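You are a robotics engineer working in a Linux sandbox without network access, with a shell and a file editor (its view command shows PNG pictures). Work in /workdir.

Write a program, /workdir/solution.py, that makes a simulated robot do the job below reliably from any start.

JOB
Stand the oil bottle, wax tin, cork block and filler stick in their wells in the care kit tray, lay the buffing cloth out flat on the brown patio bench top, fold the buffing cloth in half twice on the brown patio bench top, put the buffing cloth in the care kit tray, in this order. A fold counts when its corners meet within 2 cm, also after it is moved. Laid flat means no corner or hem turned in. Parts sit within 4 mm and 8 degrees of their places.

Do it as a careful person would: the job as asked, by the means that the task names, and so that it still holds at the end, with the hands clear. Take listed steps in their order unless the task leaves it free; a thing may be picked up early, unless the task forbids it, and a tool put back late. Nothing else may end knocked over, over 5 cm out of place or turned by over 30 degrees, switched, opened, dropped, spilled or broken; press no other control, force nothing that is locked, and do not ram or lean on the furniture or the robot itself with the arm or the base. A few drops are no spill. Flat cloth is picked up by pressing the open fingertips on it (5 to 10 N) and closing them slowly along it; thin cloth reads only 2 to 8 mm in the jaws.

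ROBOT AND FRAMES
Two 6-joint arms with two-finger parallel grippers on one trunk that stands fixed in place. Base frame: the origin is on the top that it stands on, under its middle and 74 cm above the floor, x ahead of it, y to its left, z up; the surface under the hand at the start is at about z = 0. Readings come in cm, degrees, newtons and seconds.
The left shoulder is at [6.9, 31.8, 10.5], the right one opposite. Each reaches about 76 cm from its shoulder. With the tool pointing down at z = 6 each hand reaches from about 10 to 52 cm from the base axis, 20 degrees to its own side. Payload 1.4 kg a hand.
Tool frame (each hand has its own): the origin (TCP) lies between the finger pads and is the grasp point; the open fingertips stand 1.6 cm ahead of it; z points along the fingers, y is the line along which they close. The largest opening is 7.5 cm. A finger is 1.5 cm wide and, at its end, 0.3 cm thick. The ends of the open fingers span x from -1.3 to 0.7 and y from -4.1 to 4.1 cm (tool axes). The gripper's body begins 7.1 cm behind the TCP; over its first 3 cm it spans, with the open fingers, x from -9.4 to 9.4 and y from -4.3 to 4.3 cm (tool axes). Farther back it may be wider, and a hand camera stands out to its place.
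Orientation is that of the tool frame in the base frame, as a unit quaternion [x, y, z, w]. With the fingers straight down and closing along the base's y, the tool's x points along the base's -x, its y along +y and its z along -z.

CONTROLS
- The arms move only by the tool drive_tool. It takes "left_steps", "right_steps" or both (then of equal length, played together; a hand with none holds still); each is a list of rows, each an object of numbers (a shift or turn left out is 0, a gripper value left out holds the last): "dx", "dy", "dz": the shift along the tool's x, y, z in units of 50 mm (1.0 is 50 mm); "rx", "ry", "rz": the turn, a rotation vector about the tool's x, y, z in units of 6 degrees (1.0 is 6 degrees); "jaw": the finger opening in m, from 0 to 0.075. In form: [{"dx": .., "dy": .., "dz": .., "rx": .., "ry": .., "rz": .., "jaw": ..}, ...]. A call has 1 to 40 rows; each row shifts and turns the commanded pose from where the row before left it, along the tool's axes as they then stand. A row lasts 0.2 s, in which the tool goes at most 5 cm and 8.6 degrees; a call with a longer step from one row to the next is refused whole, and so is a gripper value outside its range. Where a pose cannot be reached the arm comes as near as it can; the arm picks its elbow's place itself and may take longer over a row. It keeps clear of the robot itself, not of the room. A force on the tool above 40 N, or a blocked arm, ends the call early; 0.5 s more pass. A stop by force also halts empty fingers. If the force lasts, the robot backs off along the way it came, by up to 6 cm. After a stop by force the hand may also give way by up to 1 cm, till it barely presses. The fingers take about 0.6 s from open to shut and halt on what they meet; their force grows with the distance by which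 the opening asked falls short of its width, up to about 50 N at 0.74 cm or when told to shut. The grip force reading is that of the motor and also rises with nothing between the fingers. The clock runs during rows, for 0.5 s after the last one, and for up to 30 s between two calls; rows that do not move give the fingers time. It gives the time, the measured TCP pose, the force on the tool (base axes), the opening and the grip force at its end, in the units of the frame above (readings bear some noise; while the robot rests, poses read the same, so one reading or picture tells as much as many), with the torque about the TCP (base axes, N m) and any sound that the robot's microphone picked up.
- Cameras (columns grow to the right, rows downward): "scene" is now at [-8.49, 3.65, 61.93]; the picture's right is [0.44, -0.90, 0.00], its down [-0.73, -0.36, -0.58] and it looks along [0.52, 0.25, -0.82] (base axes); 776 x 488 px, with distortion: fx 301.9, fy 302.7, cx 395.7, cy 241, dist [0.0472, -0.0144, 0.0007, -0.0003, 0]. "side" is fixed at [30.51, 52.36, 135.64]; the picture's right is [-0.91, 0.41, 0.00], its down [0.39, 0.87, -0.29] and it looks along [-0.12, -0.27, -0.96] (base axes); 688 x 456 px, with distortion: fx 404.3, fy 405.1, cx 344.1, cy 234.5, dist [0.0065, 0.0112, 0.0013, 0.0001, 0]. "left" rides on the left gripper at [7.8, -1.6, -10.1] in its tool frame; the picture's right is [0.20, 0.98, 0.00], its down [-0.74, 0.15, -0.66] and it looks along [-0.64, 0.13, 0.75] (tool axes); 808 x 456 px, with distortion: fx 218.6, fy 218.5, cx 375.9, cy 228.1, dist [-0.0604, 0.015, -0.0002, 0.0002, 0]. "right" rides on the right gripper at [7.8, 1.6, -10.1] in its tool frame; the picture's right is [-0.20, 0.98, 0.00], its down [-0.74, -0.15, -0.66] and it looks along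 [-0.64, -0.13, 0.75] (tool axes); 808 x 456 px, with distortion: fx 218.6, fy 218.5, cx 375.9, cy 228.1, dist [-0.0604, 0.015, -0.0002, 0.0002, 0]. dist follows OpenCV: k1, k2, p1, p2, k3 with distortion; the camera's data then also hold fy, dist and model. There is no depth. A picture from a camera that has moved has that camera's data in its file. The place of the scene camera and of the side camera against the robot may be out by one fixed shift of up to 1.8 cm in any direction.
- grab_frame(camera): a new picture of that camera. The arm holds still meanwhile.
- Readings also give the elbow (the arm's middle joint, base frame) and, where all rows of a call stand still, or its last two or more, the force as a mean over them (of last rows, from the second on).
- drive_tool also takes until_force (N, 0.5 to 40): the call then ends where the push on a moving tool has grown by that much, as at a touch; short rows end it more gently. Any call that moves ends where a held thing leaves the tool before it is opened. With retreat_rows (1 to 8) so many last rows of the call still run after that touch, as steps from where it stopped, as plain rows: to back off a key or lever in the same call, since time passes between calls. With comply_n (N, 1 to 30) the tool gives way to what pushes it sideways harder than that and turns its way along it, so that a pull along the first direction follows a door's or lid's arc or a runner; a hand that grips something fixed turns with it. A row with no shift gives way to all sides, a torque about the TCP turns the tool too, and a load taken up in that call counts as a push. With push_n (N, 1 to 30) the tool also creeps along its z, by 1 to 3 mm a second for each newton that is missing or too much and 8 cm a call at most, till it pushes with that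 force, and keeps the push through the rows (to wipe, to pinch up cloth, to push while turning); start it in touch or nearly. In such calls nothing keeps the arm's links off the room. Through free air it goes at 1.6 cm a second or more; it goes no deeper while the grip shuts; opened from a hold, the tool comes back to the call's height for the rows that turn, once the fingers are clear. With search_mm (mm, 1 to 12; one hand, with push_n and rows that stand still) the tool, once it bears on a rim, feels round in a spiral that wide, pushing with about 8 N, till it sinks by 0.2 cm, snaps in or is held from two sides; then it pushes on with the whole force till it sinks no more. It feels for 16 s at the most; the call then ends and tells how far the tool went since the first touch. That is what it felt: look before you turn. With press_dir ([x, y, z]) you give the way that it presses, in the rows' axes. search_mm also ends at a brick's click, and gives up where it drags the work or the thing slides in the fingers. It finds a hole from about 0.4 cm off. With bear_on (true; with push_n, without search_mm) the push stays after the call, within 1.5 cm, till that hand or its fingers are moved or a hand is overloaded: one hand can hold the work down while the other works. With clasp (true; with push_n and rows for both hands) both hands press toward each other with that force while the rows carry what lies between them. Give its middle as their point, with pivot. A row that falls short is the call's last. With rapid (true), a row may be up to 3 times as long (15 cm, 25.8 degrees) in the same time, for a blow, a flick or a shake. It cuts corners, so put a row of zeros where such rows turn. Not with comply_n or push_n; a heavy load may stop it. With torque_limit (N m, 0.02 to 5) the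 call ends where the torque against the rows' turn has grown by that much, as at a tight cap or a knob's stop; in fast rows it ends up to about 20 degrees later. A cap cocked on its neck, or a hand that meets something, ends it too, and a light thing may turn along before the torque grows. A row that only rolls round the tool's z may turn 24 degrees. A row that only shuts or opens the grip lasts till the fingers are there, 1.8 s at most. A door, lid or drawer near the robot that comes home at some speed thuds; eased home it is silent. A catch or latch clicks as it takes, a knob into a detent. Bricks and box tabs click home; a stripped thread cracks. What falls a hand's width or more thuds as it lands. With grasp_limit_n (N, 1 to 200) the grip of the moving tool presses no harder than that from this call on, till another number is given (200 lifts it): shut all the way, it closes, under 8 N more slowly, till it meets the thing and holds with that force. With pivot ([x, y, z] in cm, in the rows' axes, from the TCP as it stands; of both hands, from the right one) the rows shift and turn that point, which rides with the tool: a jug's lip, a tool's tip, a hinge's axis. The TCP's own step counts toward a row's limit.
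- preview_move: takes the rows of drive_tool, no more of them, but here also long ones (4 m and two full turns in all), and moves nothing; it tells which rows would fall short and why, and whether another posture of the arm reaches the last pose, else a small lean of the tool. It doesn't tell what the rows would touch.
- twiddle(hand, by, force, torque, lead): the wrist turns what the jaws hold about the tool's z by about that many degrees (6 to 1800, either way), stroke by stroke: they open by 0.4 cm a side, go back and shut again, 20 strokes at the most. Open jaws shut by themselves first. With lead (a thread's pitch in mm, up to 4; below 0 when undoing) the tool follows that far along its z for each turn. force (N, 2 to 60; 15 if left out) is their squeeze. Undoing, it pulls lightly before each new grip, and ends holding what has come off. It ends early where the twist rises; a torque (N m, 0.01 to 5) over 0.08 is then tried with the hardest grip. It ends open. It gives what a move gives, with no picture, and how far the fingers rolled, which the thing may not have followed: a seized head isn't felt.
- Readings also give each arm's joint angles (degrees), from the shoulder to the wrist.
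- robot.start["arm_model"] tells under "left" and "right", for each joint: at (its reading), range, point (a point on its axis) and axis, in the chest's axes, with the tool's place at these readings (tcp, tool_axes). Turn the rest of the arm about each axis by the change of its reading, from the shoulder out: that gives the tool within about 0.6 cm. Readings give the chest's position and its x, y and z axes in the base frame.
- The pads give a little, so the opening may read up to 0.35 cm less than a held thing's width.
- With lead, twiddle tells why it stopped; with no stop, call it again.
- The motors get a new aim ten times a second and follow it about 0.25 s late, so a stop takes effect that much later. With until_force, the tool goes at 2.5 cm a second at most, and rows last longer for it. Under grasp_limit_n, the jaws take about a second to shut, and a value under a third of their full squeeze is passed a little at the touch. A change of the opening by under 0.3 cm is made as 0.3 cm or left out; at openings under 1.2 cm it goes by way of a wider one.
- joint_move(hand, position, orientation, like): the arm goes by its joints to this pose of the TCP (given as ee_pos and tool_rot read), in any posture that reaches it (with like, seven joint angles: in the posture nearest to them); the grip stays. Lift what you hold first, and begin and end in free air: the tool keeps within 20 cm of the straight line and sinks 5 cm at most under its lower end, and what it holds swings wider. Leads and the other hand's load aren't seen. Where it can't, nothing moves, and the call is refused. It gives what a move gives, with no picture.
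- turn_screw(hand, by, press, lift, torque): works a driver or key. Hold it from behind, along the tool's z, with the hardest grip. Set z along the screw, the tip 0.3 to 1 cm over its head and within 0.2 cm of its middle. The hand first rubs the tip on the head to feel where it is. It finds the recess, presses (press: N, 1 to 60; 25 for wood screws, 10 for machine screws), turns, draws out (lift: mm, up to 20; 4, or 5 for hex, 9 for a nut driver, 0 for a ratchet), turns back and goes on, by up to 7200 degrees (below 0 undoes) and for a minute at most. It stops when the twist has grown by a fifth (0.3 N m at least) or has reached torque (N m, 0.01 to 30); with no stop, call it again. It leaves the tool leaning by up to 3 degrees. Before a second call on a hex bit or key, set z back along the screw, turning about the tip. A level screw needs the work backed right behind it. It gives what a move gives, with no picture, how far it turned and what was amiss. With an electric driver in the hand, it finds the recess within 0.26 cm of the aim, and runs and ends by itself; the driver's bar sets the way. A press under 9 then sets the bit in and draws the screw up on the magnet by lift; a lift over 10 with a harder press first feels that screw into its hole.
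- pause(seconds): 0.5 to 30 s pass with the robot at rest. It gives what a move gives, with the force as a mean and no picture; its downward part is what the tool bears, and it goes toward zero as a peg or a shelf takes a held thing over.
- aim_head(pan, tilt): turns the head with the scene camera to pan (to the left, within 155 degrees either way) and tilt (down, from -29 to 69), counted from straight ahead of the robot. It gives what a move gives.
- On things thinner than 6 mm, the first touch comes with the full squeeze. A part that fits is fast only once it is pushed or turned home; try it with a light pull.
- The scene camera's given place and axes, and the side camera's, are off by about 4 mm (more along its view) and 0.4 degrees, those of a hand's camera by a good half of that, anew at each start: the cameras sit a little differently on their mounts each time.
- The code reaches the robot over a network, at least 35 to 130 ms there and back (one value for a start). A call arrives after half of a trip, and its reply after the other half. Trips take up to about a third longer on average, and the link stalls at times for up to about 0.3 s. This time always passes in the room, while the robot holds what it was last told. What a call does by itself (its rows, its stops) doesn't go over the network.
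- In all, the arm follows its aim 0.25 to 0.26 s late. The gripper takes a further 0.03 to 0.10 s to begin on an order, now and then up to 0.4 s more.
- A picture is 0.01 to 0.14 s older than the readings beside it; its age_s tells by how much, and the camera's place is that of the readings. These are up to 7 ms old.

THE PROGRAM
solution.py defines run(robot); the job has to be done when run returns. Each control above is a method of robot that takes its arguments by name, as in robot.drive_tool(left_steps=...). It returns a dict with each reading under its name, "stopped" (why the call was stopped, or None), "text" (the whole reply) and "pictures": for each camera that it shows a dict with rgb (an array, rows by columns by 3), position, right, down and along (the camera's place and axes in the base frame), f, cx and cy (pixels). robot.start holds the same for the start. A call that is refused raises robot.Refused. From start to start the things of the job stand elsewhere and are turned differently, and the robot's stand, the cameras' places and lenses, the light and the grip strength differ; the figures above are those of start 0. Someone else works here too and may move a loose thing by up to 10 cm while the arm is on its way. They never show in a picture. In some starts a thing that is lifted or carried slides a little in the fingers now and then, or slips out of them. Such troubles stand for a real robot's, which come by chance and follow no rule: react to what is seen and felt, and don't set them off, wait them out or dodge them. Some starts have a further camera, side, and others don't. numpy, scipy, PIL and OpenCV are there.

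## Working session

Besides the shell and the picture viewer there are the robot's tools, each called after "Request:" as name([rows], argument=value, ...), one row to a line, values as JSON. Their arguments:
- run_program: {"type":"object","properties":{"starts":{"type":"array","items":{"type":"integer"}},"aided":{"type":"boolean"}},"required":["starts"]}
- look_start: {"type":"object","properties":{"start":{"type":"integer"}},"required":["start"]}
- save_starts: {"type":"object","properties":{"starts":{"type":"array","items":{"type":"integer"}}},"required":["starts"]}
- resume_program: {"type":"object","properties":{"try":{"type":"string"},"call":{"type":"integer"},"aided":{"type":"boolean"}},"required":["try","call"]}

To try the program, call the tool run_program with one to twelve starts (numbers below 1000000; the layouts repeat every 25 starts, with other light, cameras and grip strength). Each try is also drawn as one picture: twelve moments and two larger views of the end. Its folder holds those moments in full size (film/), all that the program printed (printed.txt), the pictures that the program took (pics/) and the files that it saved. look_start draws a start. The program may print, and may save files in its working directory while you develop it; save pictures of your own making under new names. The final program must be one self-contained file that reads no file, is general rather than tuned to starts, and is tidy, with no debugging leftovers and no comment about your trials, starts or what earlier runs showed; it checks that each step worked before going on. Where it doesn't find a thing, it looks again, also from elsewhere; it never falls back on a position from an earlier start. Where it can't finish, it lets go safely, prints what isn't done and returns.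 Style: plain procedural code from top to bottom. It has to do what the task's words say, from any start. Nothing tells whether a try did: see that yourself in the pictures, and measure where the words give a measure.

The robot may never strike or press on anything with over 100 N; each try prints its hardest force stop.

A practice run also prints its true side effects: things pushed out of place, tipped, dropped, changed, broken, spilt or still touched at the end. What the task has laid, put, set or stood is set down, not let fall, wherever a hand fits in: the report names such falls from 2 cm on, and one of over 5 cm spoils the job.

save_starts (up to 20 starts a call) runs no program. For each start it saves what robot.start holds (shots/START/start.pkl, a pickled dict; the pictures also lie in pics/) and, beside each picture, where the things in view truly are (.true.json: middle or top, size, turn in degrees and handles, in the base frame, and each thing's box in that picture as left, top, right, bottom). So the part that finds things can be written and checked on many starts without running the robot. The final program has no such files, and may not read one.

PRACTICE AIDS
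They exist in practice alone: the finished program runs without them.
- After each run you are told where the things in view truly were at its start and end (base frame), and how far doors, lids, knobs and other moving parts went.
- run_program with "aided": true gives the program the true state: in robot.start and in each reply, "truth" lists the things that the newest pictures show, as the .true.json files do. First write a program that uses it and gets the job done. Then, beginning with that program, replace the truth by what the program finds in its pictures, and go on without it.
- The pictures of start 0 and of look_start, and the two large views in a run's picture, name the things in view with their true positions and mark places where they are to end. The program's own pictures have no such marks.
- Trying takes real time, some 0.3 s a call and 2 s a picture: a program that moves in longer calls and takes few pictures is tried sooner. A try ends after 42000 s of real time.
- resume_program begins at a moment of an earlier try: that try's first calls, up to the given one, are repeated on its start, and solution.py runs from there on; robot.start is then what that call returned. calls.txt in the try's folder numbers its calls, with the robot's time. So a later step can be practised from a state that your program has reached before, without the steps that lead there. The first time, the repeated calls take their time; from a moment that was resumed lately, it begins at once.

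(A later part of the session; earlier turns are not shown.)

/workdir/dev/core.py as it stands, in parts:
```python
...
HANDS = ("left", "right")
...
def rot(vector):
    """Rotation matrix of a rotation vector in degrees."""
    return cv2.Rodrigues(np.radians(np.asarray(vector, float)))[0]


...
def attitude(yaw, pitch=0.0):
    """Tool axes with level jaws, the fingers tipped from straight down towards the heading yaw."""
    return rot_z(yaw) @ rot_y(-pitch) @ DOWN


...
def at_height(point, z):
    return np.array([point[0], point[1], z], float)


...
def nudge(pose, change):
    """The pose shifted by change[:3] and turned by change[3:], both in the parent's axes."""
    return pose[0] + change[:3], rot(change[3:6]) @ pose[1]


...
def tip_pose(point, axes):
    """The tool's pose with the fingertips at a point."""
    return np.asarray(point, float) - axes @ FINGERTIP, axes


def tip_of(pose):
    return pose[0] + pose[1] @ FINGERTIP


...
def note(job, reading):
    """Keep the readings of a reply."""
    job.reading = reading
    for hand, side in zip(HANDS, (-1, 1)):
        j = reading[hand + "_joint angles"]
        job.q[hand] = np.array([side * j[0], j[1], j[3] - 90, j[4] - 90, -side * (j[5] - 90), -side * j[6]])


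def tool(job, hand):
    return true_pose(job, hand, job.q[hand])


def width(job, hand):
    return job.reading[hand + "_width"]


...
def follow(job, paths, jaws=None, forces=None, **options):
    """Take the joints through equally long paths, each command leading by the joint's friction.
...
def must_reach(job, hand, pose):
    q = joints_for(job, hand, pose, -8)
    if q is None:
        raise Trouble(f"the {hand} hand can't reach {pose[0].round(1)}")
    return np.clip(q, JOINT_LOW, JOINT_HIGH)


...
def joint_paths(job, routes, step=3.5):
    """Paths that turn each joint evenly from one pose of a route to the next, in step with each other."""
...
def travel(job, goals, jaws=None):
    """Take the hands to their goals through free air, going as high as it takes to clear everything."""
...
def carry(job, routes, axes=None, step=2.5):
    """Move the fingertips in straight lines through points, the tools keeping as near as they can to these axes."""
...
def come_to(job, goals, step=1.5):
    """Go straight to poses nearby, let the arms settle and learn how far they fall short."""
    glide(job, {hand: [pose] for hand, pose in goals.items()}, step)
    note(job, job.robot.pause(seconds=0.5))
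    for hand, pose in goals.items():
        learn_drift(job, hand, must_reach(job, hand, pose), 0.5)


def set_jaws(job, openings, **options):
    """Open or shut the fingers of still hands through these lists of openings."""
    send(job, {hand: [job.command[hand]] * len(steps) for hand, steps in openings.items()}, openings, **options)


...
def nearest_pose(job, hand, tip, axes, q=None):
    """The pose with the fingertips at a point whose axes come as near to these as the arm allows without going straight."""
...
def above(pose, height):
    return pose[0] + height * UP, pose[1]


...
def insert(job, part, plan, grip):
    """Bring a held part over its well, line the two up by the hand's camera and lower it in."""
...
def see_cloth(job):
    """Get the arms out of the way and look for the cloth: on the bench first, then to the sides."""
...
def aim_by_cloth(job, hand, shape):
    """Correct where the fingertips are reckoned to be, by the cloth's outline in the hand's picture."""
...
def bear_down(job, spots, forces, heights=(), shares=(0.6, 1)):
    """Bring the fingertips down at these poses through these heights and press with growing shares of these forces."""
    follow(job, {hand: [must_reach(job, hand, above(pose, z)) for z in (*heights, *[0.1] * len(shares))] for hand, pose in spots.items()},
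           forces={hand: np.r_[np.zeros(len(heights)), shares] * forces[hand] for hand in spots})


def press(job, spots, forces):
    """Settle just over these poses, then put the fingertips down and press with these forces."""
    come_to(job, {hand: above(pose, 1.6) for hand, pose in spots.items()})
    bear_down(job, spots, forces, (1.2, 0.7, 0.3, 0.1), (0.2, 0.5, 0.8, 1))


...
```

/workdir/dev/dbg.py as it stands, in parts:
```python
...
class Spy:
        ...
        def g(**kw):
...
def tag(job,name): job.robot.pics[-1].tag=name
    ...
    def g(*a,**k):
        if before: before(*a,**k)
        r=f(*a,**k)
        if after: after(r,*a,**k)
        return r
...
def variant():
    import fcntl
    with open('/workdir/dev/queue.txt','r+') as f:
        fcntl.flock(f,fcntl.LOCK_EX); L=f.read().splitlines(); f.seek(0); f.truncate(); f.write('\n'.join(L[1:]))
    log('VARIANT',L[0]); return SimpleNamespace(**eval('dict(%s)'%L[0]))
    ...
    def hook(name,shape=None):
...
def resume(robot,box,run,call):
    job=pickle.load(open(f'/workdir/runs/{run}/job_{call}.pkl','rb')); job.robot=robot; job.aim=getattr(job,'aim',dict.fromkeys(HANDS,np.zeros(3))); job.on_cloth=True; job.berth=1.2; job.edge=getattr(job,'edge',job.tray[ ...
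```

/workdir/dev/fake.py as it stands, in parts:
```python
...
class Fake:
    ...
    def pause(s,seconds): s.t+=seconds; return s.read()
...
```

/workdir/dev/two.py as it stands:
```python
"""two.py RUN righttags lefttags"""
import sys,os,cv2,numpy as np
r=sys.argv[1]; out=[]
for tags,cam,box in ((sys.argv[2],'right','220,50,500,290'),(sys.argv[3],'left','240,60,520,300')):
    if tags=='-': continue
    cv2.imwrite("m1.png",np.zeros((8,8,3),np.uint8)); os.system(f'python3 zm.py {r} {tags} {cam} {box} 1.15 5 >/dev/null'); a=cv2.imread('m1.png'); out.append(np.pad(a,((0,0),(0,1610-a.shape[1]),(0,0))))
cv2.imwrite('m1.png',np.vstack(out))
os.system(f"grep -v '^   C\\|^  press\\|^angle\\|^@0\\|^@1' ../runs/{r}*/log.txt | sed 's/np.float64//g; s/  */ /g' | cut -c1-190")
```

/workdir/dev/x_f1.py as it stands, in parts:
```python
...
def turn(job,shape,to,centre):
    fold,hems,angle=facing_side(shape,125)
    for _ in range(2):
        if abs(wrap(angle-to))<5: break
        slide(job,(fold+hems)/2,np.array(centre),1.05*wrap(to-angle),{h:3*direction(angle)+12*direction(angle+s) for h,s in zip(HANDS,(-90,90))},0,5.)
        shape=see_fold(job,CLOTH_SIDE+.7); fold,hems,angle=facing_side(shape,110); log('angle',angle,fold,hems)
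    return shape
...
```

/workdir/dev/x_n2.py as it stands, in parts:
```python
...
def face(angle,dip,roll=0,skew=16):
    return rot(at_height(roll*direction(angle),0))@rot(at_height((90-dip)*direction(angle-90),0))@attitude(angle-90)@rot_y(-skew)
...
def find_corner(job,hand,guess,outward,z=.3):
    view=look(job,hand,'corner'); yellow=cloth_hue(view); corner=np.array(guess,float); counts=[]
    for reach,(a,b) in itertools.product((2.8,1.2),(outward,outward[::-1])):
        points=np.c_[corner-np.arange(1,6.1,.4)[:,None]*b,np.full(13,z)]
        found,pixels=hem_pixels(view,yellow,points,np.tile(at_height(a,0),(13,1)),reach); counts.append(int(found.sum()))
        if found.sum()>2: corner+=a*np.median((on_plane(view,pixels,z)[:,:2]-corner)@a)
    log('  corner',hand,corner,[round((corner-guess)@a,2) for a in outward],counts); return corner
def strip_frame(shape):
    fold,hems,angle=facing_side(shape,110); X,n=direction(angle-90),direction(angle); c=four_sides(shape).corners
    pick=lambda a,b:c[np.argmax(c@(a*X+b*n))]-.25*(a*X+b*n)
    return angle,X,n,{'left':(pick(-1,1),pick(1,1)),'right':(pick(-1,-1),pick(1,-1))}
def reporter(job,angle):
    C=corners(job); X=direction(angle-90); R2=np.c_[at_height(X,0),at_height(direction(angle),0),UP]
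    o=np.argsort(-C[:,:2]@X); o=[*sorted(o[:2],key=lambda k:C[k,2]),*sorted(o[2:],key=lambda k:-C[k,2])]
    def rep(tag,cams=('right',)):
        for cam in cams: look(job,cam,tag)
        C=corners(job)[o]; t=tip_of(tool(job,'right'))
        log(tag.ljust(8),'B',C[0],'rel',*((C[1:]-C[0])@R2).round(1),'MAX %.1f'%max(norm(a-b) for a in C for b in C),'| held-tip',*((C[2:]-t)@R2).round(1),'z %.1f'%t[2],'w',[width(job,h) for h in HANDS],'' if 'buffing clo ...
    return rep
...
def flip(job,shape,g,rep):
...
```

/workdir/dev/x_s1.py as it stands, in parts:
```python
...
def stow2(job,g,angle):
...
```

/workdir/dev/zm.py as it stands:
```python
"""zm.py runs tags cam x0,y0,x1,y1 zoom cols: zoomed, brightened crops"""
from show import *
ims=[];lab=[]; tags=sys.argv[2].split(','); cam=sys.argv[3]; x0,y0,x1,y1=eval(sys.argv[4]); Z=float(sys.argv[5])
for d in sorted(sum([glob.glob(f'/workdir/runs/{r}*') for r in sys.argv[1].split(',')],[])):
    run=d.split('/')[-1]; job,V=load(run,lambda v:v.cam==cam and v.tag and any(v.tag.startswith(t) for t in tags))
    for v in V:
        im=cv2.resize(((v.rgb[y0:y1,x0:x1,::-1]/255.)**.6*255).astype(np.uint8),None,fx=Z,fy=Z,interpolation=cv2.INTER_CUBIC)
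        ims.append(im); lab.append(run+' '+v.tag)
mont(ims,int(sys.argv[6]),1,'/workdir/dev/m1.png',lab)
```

```bash
cd /workdir; ls dev/x_*.py | tr '\n' ' '; for r in runs/1[4-7]*; do echo -n "$(basename $r): "; grep -m1 VARIANT $r/log.txt 2>/dev/null | cut -c1-150 || echo; echo; done | grep VARIANT
```

```text
dev/x_all.py dev/x_dr.py dev/x_e1.py dev/x_e2.py dev/x_e3.py dev/x_f1.py dev/x_f2.py dev/x_fix.py dev/x_fold2.py dev/x_fold2_onehand.py dev/x_g1.py dev/x_lib.py dev/x_n1.py dev/x_n2.py dev/x_n3.py dev/x_p2.py dev/x_pin.py dev/x_r1.py dev/x_s1.py dev/x_st.py dev/x_t1.py dev/x_turn.py 140_start130: VARIANT run='125_start130',call=7,op=6.4,stop=2.8,z2=.05,bR=-.1,bL=-.2
141_start130: VARIANT run='125_start130',call=7,op=6.4,stop=2.8,z2=.05,bR=.9,bL=.8
142_start130: VARIANT run='125_start130',call=7,op=6.4,stop=2.8,bR=.4,bL=.3
143_start130: VARIANT run='125_start130',call=7,op=7.4,stop=1.6,end=.6,bR=.3,bL=.2
144_start130: VARIANT run='125_start130',call=7,op=7.4,stop=1.6,end=0,lim=8,bR=.3,bL=.2
146_start130: VARIANT run='125_start130',call=7,square=(180,90)
147_start130: VARIANT run='125_start130',call=7,n=2,pR=-40,inR=1.6,zR=.4,l1=60
148_start130: VARIANT run='125_start130',call=7,n=2,pR=-40,inR=1.8,zR=.4,l1=60,F2=20.
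149_start130: VARIANT run='125_start130',call=7,n=2,pR=-35,inR=1.8,zR=.4,l1=60,F2=20.,zL=1.,stop=2.2
150_start130: VARIANT run='125_start130',call=7,n=2,pR=-38,inR=1.8,zR=.4,l1=60,F2=20.,lean=4,F3=12.
151_start130: VARIANT run='125_start130',call=7,n=2,pR=-38,inR=1.8,zR=.4,l1=60,F2=20.,lean=-4,F3=12.
152_start130: VARIANT run='125_start130',call=7,n=2,pR=-38,inR=1.8,zR=.4,l1=60,F2=20.,stroke=(1.,3.)
154_start130: VARIANT run='125_start130',call=7
155_start130: VARIANT run='125_start130',call=7,zR=0,thick=.5,F=10
156_start130: VARIANT run='125_start130',call=7,zR=0,thick=.8,F=14,stop=1
157_start130: VARIANT run='125_start130',call=7,zR=0.1,thick=.3,F=20,op=7.4,depth=6.7
158_start130: VARIANT run='125_start130',call=7,zR=0.3,thick=0,F=20,op=7.2,depth=8.8
159_start130: VARIANT run='125_start130',call=7,lean=25
160_start130: VARIANT run='125_start130',call=7
161_start130: VARIANT run='125_start130',call=7,bias=0
162_start130: VARIANT run='125_start130',call=7
163_start130: VARIANT run='125_start130',call=7
164_start130: VARIANT run='125_start130',call=7,op2=5.9,g2=0,F2=16,fold=1
165_start130: VARIANT run='125_start130',call=7
166_start130: VARIANT run='125_start130',call=7,inL=.8
167_start130: VARIANT run='125_start130',call=7
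168_start130: VARIANT run='125_start130',call=7
169_start130: VARIANT run='125_start130',call=7,FA=10
170_start130: VARIANT run='125_start130',call=7
171_start130: VARIANT run='125_start130',call=7
172_start130: VARIANT run='125_start130',call=7
173_start130: VARIANT run='125_start130',call=7
174_start130: VARIANT run='125_start130',call=7,d=2,opA=6.2,a=4.4,e=-.5,out=5,over=4.6
175_start130: VARIANT run='125_start130',call=7
176_start130: VARIANT run='125_start130',call=7,opL=2.6
177_start130: VARIANT run='125_start130',call=7
```

```bash
cd /workdir/dev; cat x_n1.py | head -50; ls -lt x_*.py | head -30
```

```text
import sys; sys.path.insert(0,'/workdir/dev')
from x_lib import *
@guarded
def run(robot,box):
    v=variant(); g=lambda k,d:getattr(v,k,d); job=resume(robot,box,v.run,v.call)
    shape=see_cloth(job); fold,hems,angle=facing_side(shape,125)
    job.hook('fold',shape); C=corners(job); line=wrap(angle-180); X=direction(line+90); R2=np.c_[at_height(X,0),at_height(direction(line+180),0),UP]
    o=np.argsort(C[:,:2]@X); o=[*sorted(o[:2],key=lambda k:-C[k,2]),*sorted(o[2:],key=lambda k:C[k,2])]
    def rep(tag,after=None):
        if tag=='hover':
            note(job,job.robot.pause(seconds=.5))
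            for h in HANDS: aim_by_cloth(job,h,shape)
        if tag in('hover','pressed','gathered'): return
        look(job,'right',tag); C=corners(job)[o]; D=np.linalg.norm(C[:,None]-C,axis=-1)
        log(tag.ljust(8),'A',C[0],'B C D',*((C[1:]-C[0])@R2).round(1),'MAX',D.max().round(1),'w',[width(job,h) for h in HANDS],'tipR',((tip_of(tool(job,'right'))-C[0])@R2).round(1),'' if 'buffing cloth' in job.robot.seen else 'STALE')
        return C
    q=four_sides(shape); k=np.argsort(q.corners@X); c=q.corners[k[2:]]; c=c[np.argsort(c@direction(line))]; n=q.corners[k[:2]]; n=n[np.argsort(n@direction(line))]
    a=heading(c[1]-c[0])+90; inL,inR=g('inL',1.7),g('inR',2.1); depth=g('depth',5.2)
    E={'left':(at_height(c[0]+inL*direction(a-90)-.3*direction(a),0),a,g('pL',30)),'right':(at_height(c[1]-inR*direction(a-90)-.3*direction(a),g('zR',.1)),a,g('pR',-30))}
    spots=scoop(job,E,depth,g('thick',.4),g('F',20.),g('op',5.6),rep); rep('shut')
    line=a-90; first={h:tip_of(spots[h])[:2] for h in HANDS}
    last={'left':n[0]+inL*direction(line)+(depth+.3)*X,'right':n[1]-inR*direction(line)+(depth+.3)*X}
    lean=g('lean',45)
    def pose(h,s,z,l,off=0,q=None): return nearest_pose(job,h,at_height(first[h]+s*(last[h]-first[h])+off*X,z),rot(at_height(l*direction(line),0))@attitude(line,E[h][2]),job.q[h] if q is None else q)
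    def move(stops,jaws=None,step=2.):
        routes={h:[] for h in HANDS}
        for st,h in itertools.product(stops,HANDS): routes[h].append(pose(h,*st,q=must_reach(job,h,routes[h][-1]) if routes[h] else None))
        follow(job,joint_paths(job,routes,step),jaws,apart=-1.5)
    H=g('H',10)
    move([(.03,3,0),(.12,.65*H,.2*lean),(.3,.92*H,.4*lean),(.5,H,.6*lean)]); rep('top')
    if not all(holds_cloth(job,h) for h in HANDS): return
    move([(.7,.9*H,.8*lean),(.88,.6*H,lean),(1,g('zp',2.2),lean)]); rep('placed'); log('tilt',[tool(job,h)[1][:,2]@R2 for h in HANDS])
    pickle.dump(SimpleNamespace(**{k:v for k,v in vars(job).items() if k not in('robot','reading','trace','hook')}),open(f'job_{job.robot.calls}.pkl','wb')); log('call',job.robot.calls)
    for op in (1.5,3,4.5,6):
        P={h:tool(job,h) for h in HANDS}; d=(op-width(job,'right'))/2
        follow(job,{h:[must_reach(job,h,(P[h][0]+d*P[h][1][:,1]*np.sign(P[h][1][:2,1]@X),P[h][1]))]*2 for h in HANDS},dict.fromkeys(HANDS,op),apart=-1.5); rep('opened')
    move([(1,4.5,lean*.7,-2),(1,4,lean*.3,-5),(1,6,0,-6)]); rep('off')
    carry(job,{h:[tip_of(tool(job,h))+(0,4*s,6)] for h,s in zip(HANDS,(1,-1))},step=2); C=rep('end')
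    shape=see_cloth(job); job.hook('fold',shape)
-rw-r--r-- 1 agent agent 4878 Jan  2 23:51 x_n3.py
-rw-r--r-- 1 agent agent 6443 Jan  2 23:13 x_n2.py
-rw-r--r-- 1 agent agent 4958 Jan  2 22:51 x_f1.py
-rw-r--r-- 1 agent agent 2963 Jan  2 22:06 x_s1.py
-rw-r--r-- 1 agent agent 3116 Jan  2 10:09 x_r1.py
-rw-r--r-- 1 agent agent 3187 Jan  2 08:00 x_n1.py
-rw-r--r-- 1 agent agent 4247 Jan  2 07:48 x_g1.py
-rw-r--r-- 1 agent agent 1334 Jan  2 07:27 x_lib.py
-rw-r--r-- 1 agent agent 2142 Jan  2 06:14 x_fix.py
-rw-r--r-- 1 agent agent  460 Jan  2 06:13 x_all.py
-rw-r--r-- 1 agent agent 3948 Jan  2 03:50 x_e2.py
-rw-r--r-- 1 agent agent 2423 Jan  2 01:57 x_e3.py
-rw-r--r-- 1 agent agent 2433 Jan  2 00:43 x_e1.py
-rw-r--r-- 1 agent agent 1309 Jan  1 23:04 x_t1.py
-rw-r--r-- 1 agent agent 2394 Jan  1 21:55 x_st.py
-rw-r--r-- 1 agent agent 5191 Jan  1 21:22 x_dr.py
-rw-r--r-- 1 agent agent 1840 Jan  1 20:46 x_p2.py
-rw-r--r-- 1 agent agent 4319 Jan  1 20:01 x_f2.py
-rw-r--r-- 1 agent agent 2951 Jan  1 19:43 x_pin.py
-rw-r--r-- 1 agent agent 2296 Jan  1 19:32 x_turn.py
-rw-r--r-- 1 agent agent 2241 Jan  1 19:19 x_fold2.py
-rw-r--r-- 1 agent agent 1159 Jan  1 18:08 x_fold2_onehand.py
```

```bash
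cd /workdir/dev; cp x_n3.py ../solution.py; echo "run='125_start130',call=7,opA=7.5,a=5.5,gA=2.0,e=-.3,z=.45,z1=.45,opL=3.9,off=.9,over=5.2" > queue.txt
```

```text
(no output)
```

Request:
resume_program(try="163_start130", call=357, aided=true)

```text
start 130: the program ran to its end; ended at 782 s after 70 calls; force stops 0; side effects: none; picture: runs/178_start130/film.png
truly, at the start (base frame, cm): worktop oil bottle middle [50.2, 34.7, 5.2], turned 119.0 degrees; wax tin middle [39.8, -10.5, 1.9], turned -20.0 degrees; cork block middle [54.2, 0.0, 1.9], turned 137.0 degrees; filler stick middle [59.3, 22.9, 3.4], turned 0.0 degrees; buffing cloth middle [9.4, 66.1, 2.1], its own corners [[22.5, 68.5, 0.4], [10.2, 70.7, 0.1], [-3.1, 69.0, 0.1], [5.3, 56.1, 0.1]], 20% lying open; brown patio bench top top [27.0, -15.0, 0.0], turned -90.0 degrees; care kit tray top [28.6, 17.0, 0.6], turned -90.0 degrees; care kit tray middle [32.5, 17.0, 1.8], turned 90.0 degrees
truly, at the end (base frame, cm): worktop oil bottle middle [44.8, 8.3, 5.8], turned 53.0 degrees; wax tin middle [44.5, 14.8, 2.5], turned -19.0 degrees; cork block middle [44.6, 21.9, 2.5], turned -90.0 degrees; filler stick middle [44.7, 26.8, 4.0], turned -13.0 degrees; buffing cloth middle [44.3, -18.2, 0.9], its own corners [[56.2, -24.0, 0.2], [54.7, -24.6, 0.3], [55.5, -24.7, 0.1], [39.3, -22.9, 1.5]], 26% lying open; brown patio bench top top [27.0, -15.0, 0.0], turned -90.0 degrees; care kit tray top [28.6, 17.0, 0.6], turned -90.0 degrees; care kit carton middle [4.5, -61.0, 5.5], turned 96.0 degrees
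```

```bash
cd /workdir/dev; python3 two.py 178 gathered,in,shut,free,lshut,top,placed,swept,opened,end gathered,lpress,lshut,placed,swept
```

```text
VARIANT run='125_start130',call=7,opA=7.5,a=5.5,gA=2.0,e=-.3,z=.45,z1=.45,opL=3.9,off=.9,over=5.2
aim right [ 0.95 -1.08 0. ] [ 0.26 0.07 -0.07 0.22] 63 0.3
 corner left [ 21.97 -32.8 ] [(0.0), (0.59)] [0, 13, 0, 13]
pressed B [ 57.2 -25.1 0.2] rel [-0.5 0.4 0.1] [-35.4 -0.5 0.2] [-35. -0.6 -0.1] MAX 35.4 | held-tip [-5.3 0.7 -2.2] [-4.9 0.6 -2.5] z 2.6 w [7.47, 4.54] 
gathered B [ 56.6 -25.5 0.3] rel [-0.7 0.4 0.1] [-34.3 -0.2 0. ] [-34.1 -0.2 -0.2] MAX 34.3 | held-tip [-4.8 0.7 -2.3] [-4.7 0.8 -2.5] z 2.6 w [5.54, 4.54] 
in B [ 56.6 -25.5 0.3] rel [-0.7 0.4 0.1] [-34.3 -0.2 0.4] [-33.6 -0.3 -0.1] MAX 34.3 | held-tip [-4.4 -2.9 -1.8] [-3.8 -2.9 -2.3] z 2.5 w [5.54, 4.51] 
shut B [ 56.6 -25.5 0.3] rel [-0.7 0.4 0.1] [-33.9 0.2 1.3] [-33. -0.2 -0.2] MAX 34.0 | held-tip [-4.5 -2.2 -0.1] [-3.6 -2.6 -1.6] z 1.7 w [5.46, 0.16] 
free B [ 56.6 -25.5 0.3] rel [-0.7 0.4 0.1] [-33.7 -0. 0.9] [-33.1 -0.2 -0.2] MAX 33.7 | held-tip [-4.3 -2.5 -0.5] [-3.7 -2.6 -1.6] z 1.7 w [5.44, 0.16] 
 corner left [ 18.35 -17.39] [(-1.74), (0.98)] [13, 6, 13, 6]
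lpress B [ 56.4 -25.5 0.3] rel [-0.7 0.4 0.1] [-33.5 0.1 0.5] [-33. -0.1 -0.2] MAX 33.5 | held-tip [-4.3 -2.3 -0.9] [-3.9 -2.5 -1.6] z 1.7 w [3.83, 0.16] 
STOPPED drive_tool stopped in row 3 (left hand): the held thing left the tool; the commanded pose is now the measured one
lshut B [ 55.6 -24.5 0.3] rel [-0.8 0.3 0. ] [-32.8 -1.1 0.4] [-32.4 -1.2 -0.2] MAX 32.8 | held-tip [-4.3 -2.3 -1. ] [-3.9 -2.4 -1.6] z 1.7 w [0.38, 0.16] 
top B [ 55.6 -24.5 0.3] rel [-0.8 0.3 0. ] [-19.8 -0.5 10.8] [-25.3 2.1 0.1] MAX 25.4 | held-tip [-2.9 -1.3 0.7] [ -8.4 1.3 -10. ] z 10.4 w [0.16, 0.16] 
 corner left [52.09 -8. ] [(0.45), (0.72)] [13, 13, 13, 13]
 corner right [ 54.99 -25.55] [(-1.13), (0.37)] [13, 13, 13, 13]
near B [ 55.6 -24.5 0.2] rel [-0.8 0.3 0.1] [-10.3 1.2 7.4] [-18.9 4.9 1. ] MAX 19.5 | held-tip [-2.7 0.5 0.5] [-11.3 4.1 -5.9] z 7.1 w [0.16, 0.16] 
placed B [ 55.5 -24.6 0.3] rel [-0.7 0.2 0.1] [-8.1 1.4 2.8] [-15.3 5.3 1.3] MAX 16.3 | held-tip [-2.2 1.1 1.3] [-9.4 5. -0.2] z 1.8 w [0.16, 0.16] 
swept B [ 55.5 -24.6 0.3] rel [-0.7 0.2 0.1] [-8. 2.1 3.8] [-15.5 5.1 1.2] MAX 16.3 | held-tip [-2.2 1.8 2.2] [-9.6 4.8 -0.4] z 1.9 w [1.57, 0.16] 
opened B [ 55.5 -24.7 0.1] rel [-0.8 0.3 0.2] [0.7 0.4 0.7] [-15.4 5.2 1.4] MAX 16.9 | held-tip [ 6.5 -0.1 -1.1] [-9.6 4.8 -0.4] z 1.9 w [1.57, 1.36] 
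end B [ 55.5 -24.7 0.1] rel [-0.8 0.3 0.2] [0.8 0.5 0.1] [-15.4 5.2 1.4] MAX 17.0 | held-tip [ 7.2 5.8 -7. ] [-9.1 10.5 -5.7] z 7.2 w [1.57, 1.36] 
@2 fold call 70 t 782 open 0.26 cover 0.27 sides [15.6 18.5 19.7 18.9] gaps [0.1 0.6 1.4 1.5] pairs [ 0.8 1. 1.6 15.5 16.4 17. ] w [1.57, 1.36]
```

View /workdir/dev/m1.png

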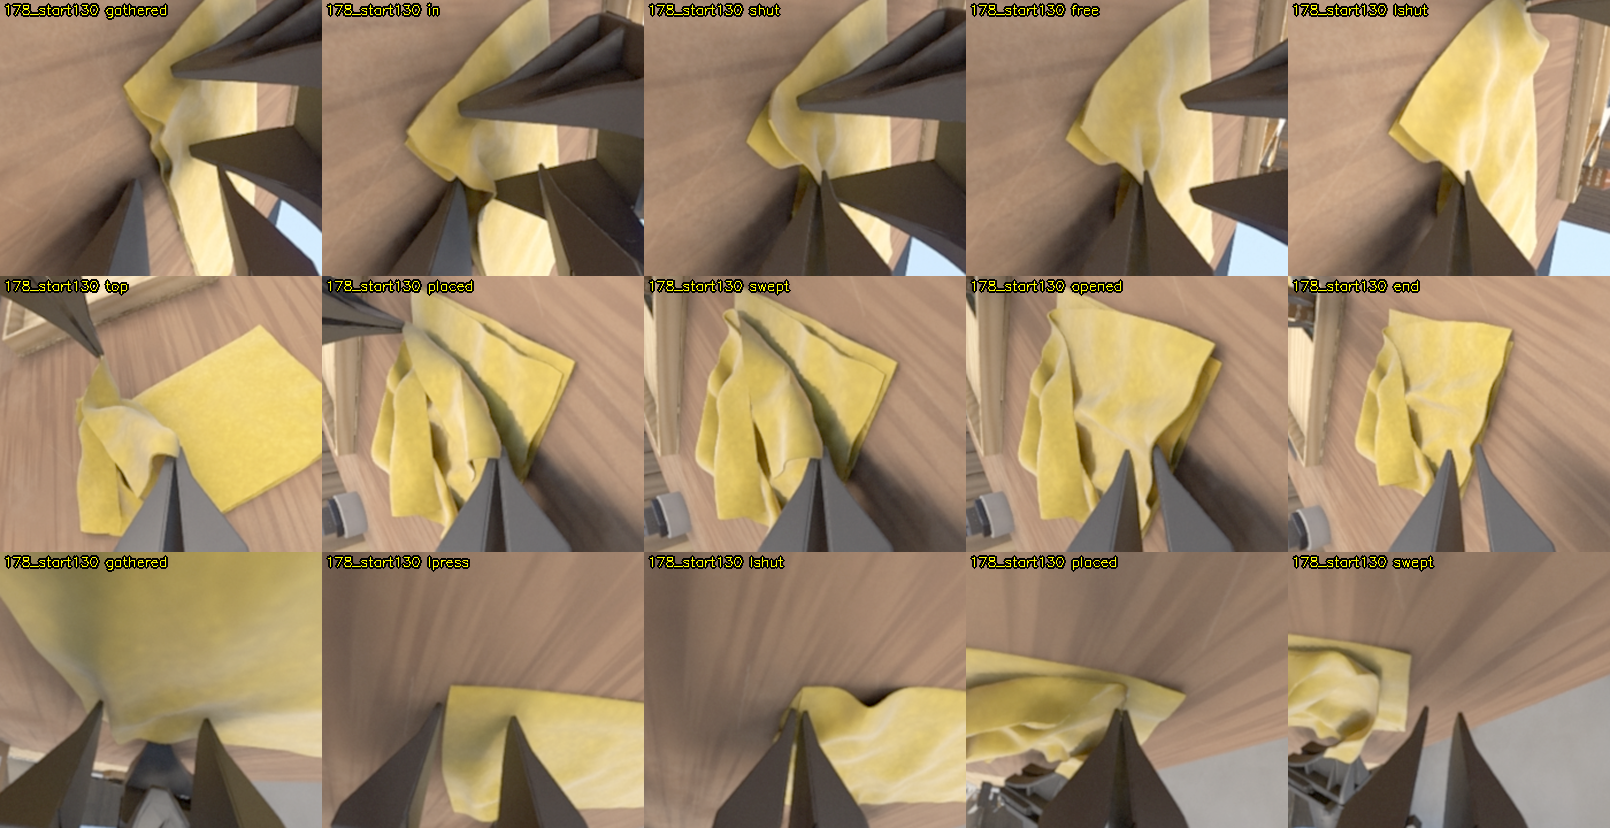

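```bash
cd /workdir/dev
cat > x_n4.py <<'EOF'
import sys; sys.path.insert(0,'/workdir/dev')
from dbg import *
from x_f1 import turn
from x_n2 import face,wrist_pose,find_corner,strip_frame,reporter,save
import x_s1,x_n3
def scoop_pose(edge,X,n,line,op,off,lean,pitch):
    return tip_pose(at_height(edge+(op/2-off)*X,0),rot(at_height(-lean*n,0))@attitude(line,pitch))
def scoop(job,spots,g,rep,tag,end=0):
    press(job,spots,{'left':g('FL',12.)}); rep(tag+'press',HANDS)
    set_jaws(job,{'left':[1.3]},grasp_limit_n=200); rep(tag+'gath',HANDS)
    bear_down(job,spots,{'left':3.},(),(2,1,1)); set_jaws(job,{'left':[end]}); rep(tag+'shut',HANDS)
def grip(job,shape,g,rep):
    job.berth=-5
    angle,X,n,E=strip_frame(shape); line=angle-180; a=g('a',1.8); dip=g('dip',26); op=g('op',5.); opA=g('opA',4.6)
    def lift_at(c): return {'left':scoop_pose(c+g('d',4.)*n,X,n,line,opA,g('offA',1.1),g('leanA',6.),g('pA',38))}
    hem=E['right'][0]+a*X
    def low(inset,z,opening,dip=dip): A=face(angle,dip,skew=g('skew',2)); return nearest_pose(job,'right',at_height(hem+inset*n,z)+opening/2*A[:,1],A,job.q['right'])
    travel(job,{'right':low(-4.,4,op),'left':above(lift_at(E['right'][0])['left'],3)},{'right':op,'left':opA}); note(job,job.robot.pause(seconds=.5))
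    core.aim_by_cloth(job,'right',shape); tag(job,'side'); spots=lift_at(find_corner(job,'left',E['right'][0],(-n,-X)))
    come_to(job,{'right':low(-2.2,g('z',.5),op)})
    scoop(job,spots,g,rep,'a',g('endA',0)); t=tip_of(spots['left']); zl=g('zl',2.5)
    follow(job,{'left':[must_reach(job,'left',above(spots['left'],z)) for z in (.1,.4,1,1.7,zl,zl)]}); rep('lifted',HANDS)
    i1,H=g('i1',2.0),g('zc',2.8)
    follow(job,joint_paths(job,{'right':[low(i,g('z',.5),op) for i in (-.5,i1)]},.8)); rep('in')
    S=np.linspace(0,1,7)[1:]
    follow(job,{'right':[must_reach(job,'right',low(i1,.5+(H-.5)*s,op*(1-s))) for s in S]},{'right':[max(op*(1.125-s),1.3) for s in S]})
    set_jaws(job,{'right':[0]},grasp_limit_n=g('lim',200)); rep('shut')
    set_jaws(job,{'left':[3.]}); t=tip_of(tool(job,'left'))
    carry(job,{'left':[t+at_height(-1.5*X+n,2.5),t+at_height(-1.5*X+4*n,4)]},step=1); rep('free',HANDS)
    c=E['left'][0]-X; opL=g('opL',4.)
    def spot(c): return scoop_pose(c-g('inL',1.5)*n,X,n,line,opL,g('off',1.1),g('lean',6.),g('pL',16))
    follow(job,joint_paths(job,{'left':[nudge(spot(c),(*-3*n,3.5,0,0,0))],'right':[low(i1,1.5,0)]}),{'left':opL})
    note(job,job.robot.pause(seconds=.5)); c=find_corner(job,'left',c,(n,-X))
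    scoop(job,{'left':spot(c)},g,rep,'l')
@guarded
def run(robot,box):
    v=variant(); g=lambda k,d:getattr(v,k,d); job=resume(robot,box,v.run,v.call)
    shape=see_cloth(job); job.hook('fold',shape); shape=turn(job,shape,g('to',100),(g('cx',39.),-21.)); rep=reporter(job,strip_frame(shape)[0])
    grip(job,shape,g,rep)
    if width(job,'right')<.1: return
    x_n3.flip(job,shape,g,rep)
    shape=see_cloth(job); job.hook('fold',shape)
    if g('stow',0): x_s1.stow2(job,g,180.)
EOF
cp x_n4.py ../solution.py; echo "run='125_start130',call=7,over=3.4" > queue.txt
```

```text
(no output)
```

Request:
resume_program(try="163_start130", call=357, aided=true)

```text
start 130: the program ran to its end; ended at 780 s after 82 calls; force stops 0; side effects: none; picture: runs/179_start130/film.png
truly, at the start (base frame, cm): worktop oil bottle middle [50.2, 34.7, 5.2], turned 119.0 degrees; wax tin middle [39.8, -10.5, 1.9], turned -20.0 degrees; cork block middle [54.2, 0.0, 1.9], turned 137.0 degrees; filler stick middle [59.3, 22.9, 3.4], turned 0.0 degrees; buffing cloth middle [9.4, 66.1, 2.1], its own corners [[22.5, 68.5, 0.4], [10.2, 70.7, 0.1], [-3.1, 69.0, 0.1], [5.3, 56.1, 0.1]], 20% lying open; brown patio bench top top [27.0, -15.0, 0.0], turned -90.0 degrees; care kit tray top [28.6, 17.0, 0.6], turned -90.0 degrees; care kit tray middle [32.5, 17.0, 1.8], turned 90.0 degrees
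truly, at the end (base frame, cm): worktop oil bottle middle [44.7, 8.1, 5.8], turned 55.0 degrees; wax tin middle [44.5, 14.8, 2.5], turned -19.0 degrees; cork block middle [44.6, 21.9, 2.5], turned -90.0 degrees; filler stick middle [44.7, 26.8, 4.0], turned -13.0 degrees; buffing cloth middle [44.2, -19.6, 0.7], its own corners [[56.0, -26.3, 0.8], [54.0, -26.2, 0.3], [54.7, -26.4, 0.1], [36.3, -18.3, 2.4]], 27% lying open; brown patio bench top top [27.0, -15.0, 0.0], turned -90.0 degrees; care kit tray top [28.6, 17.0, 0.6], turned -90.0 degrees; care kit carton middle [4.5, -61.0, 5.5], turned 96.0 degrees
```

```bash
cd /workdir/dev; python3 two.py 179 apress,agath,lifted,in,shut,free,lshut,placed,opened,end apress,lpress,lshut,placed,swept
```

```text
VARIANT run='125_start130',call=7,over=3.4
aim right [ 0.64 -1.27 0. ] [ 0.46 0.02 -0.1 0.14] 57 0.2
 corner left [ 22.88 -32.16] [(0.0), (-0.51)] [0, 12, 0, 12]
apress B [ 57.3 -26.5 0.2] rel [-0.5 0.5 0.1] [-35.5 0.3 0.1] [-35.2 0.3 -0.1] MAX 35.5 | held-tip [-2. 1.6 -2.4] [-1.7 1.5 -2.6] z 2.7 w [4.63, 5.04] 
agath B [ 55. -27.3 0.2] rel [-0.7 0.3 0.2] [-34.9 2.3 0.7] [-34.4 1. 0.3] MAX 35.0 | held-tip [-3.8 3.2 -1.8] [-3.3 1.9 -2.2] z 2.7 w [1.45, 5.04] 
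STOPPED drive_tool stopped in row 5 (left hand): the held thing left the tool; the commanded pose is now the measured one
ashut B [ 55. -27.3 0.2] rel [-0.7 0.3 0.2] [-33.4 1.9 1.1] [-33.9 1.2 0.1] MAX 34.0 | held-tip [-2.3 2.8 -1.4] [-2.8 2. -2.4] z 2.7 w [0.23, 5.04] 
lifted B [ 55. -27.3 0.2] rel [-0.7 0.3 0.2] [-33.3 2.4 2. ] [-34.1 0.9 0.3] MAX 34.1 | held-tip [-2.3 3.2 -0.5] [-3. 1.7 -2.2] z 2.7 w [0.23, 5.04] 
in B [ 55. -27.3 0.2] rel [-0.7 0.3 0.2] [-33.4 2.4 1.9] [-33.7 1.5 0.9] MAX 33.7 | held-tip [-2.2 -0.8 -0.8] [-2.4 -1.6 -1.8] z 2.9 w [0.23, 5.04] 
shut B [ 55. -27.3 0.2] rel [-0.7 0.3 0.2] [-33.4 2.5 1.9] [-34.4 0.9 0. ] MAX 34.4 | held-tip [-2.3 0.2 -0.7] [-3.2 -1.4 -2.6] z 2.8 w [0.23, 0.18] 
free B [ 55. -27.3 0.2] rel [-0.7 0.3 0.2] [-34.5 1.9 1.5] [-34.3 0.8 0. ] MAX 34.6 | held-tip [-3.4 -0.4 -1.1] [-3.2 -1.5 -2.6] z 2.8 w [3.01, 0.18] 
 corner left [ 18.07 -16.22] [(-0.86), (0.98)] [13, 11, 13, 11]
lpress B [ 55. -27.3 0.2] rel [-0.7 0.3 0.2] [-34.8 2.1 0.9] [-34.5 0.8 -0.1] MAX 34.9 | held-tip [-3.7 -0.2 -0.3] [-3.4 -1.4 -1.3] z 1.4 w [3.99, 0.18] 
lgath B [ 54.6 -26.4 0.2] rel [-0.6 0.4 0.1] [-34.3 0.5 0.9] [-34.4 -0.5 -0.1] MAX 34.4 | held-tip [-3.5 -0.8 -0.3] [-3.5 -1.8 -1.3] z 1.4 w [1.38, 0.18] 
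STOPPED drive_tool stopped in row 3 (left hand): the held thing left the tool; the commanded pose is now the measured one
lshut B [ 54.6 -26.4 0.2] rel [-0.6 0.4 0.1] [-34.4 0.6 1. ] [-34.4 -0.4 -0.1] MAX 34.5 | held-tip [-3.6 -0.7 -0.2] [-3.5 -1.7 -1.3] z 1.4 w [0.13, 0.18] 
top B [ 54.6 -26.3 0.2] rel [-0.7 0.3 0.1] [-16.7 2.9 14.6] [-29.4 9.4 -0.1] MAX 30.9 | held-tip [-0.1 1.5 4.4] [-12.8 8.1 -10.3] z 10.4 w [0.12, 0.18] 
 corner left [52.4 -9.55] [(-0.51), (0.45)] [13, 13, 13, 13]
 corner right [ 53.83 -27.54] [(-1.68), (0.78)] [13, 13, 13, 13]
near B [ 54.6 -26.3 0.2] rel [-0.7 0.3 0.1] [-4.7 3.6 10.8] [-18.8 9.9 1.7] MAX 21.3 | held-tip [0.5 2.2 4. ] [-13.6 8.5 -5.1] z 7.0 w [0.12, 0.16] 
placed B [ 54.6 -26.3 0.2] rel [-0.7 0.3 0.1] [-0.1 0.9 4.3] [-17.9 9.8 1.9] MAX 20.5 | held-tip [4.2 0.8 2.6] [-13.6 9.7 0.2] z 1.9 w [0.12, 0.16] 
swept B [ 54.6 -26.4 0.2] rel [-0.6 0.4 0.1] [-0. 1. 4.2] [-16.8 10.9 2.2] MAX 20.1 | held-tip [4.2 0.9 2.5] [-12.6 10.7 0.5] z 1.9 w [1.62, 0.16] 
opened B [ 54.7 -26.4 0.1] rel [-0.7 0.3 0.2] [1. 0. 1.8] [-16.9 10.9 2.3] MAX 21.0 | held-tip [ 5.4 -0.1 0.1] [-12.5 10.8 0.6] z 1.8 w [1.62, 1.36] 
end B [ 54.7 -26.4 0.1] rel [-0.7 0.3 0.2] [ 1.3 -0.1 0.7] [-16.9 10.9 2.3] MAX 21.3 | held-tip [ 6.1 5.4 -6.4] [-12.1 16.4 -4.8] z 7.2 w [1.62, 1.36] 
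@2 fold call 82 t 780 open 0.27 cover 0.29 sides [17.5 18.5 20.2 19.1] gaps [0.8 0.9 0.5 0.8] pairs [ 0.8 1.5 2.1 19.5 20.2 21.3] w [1.62, 1.36]
```

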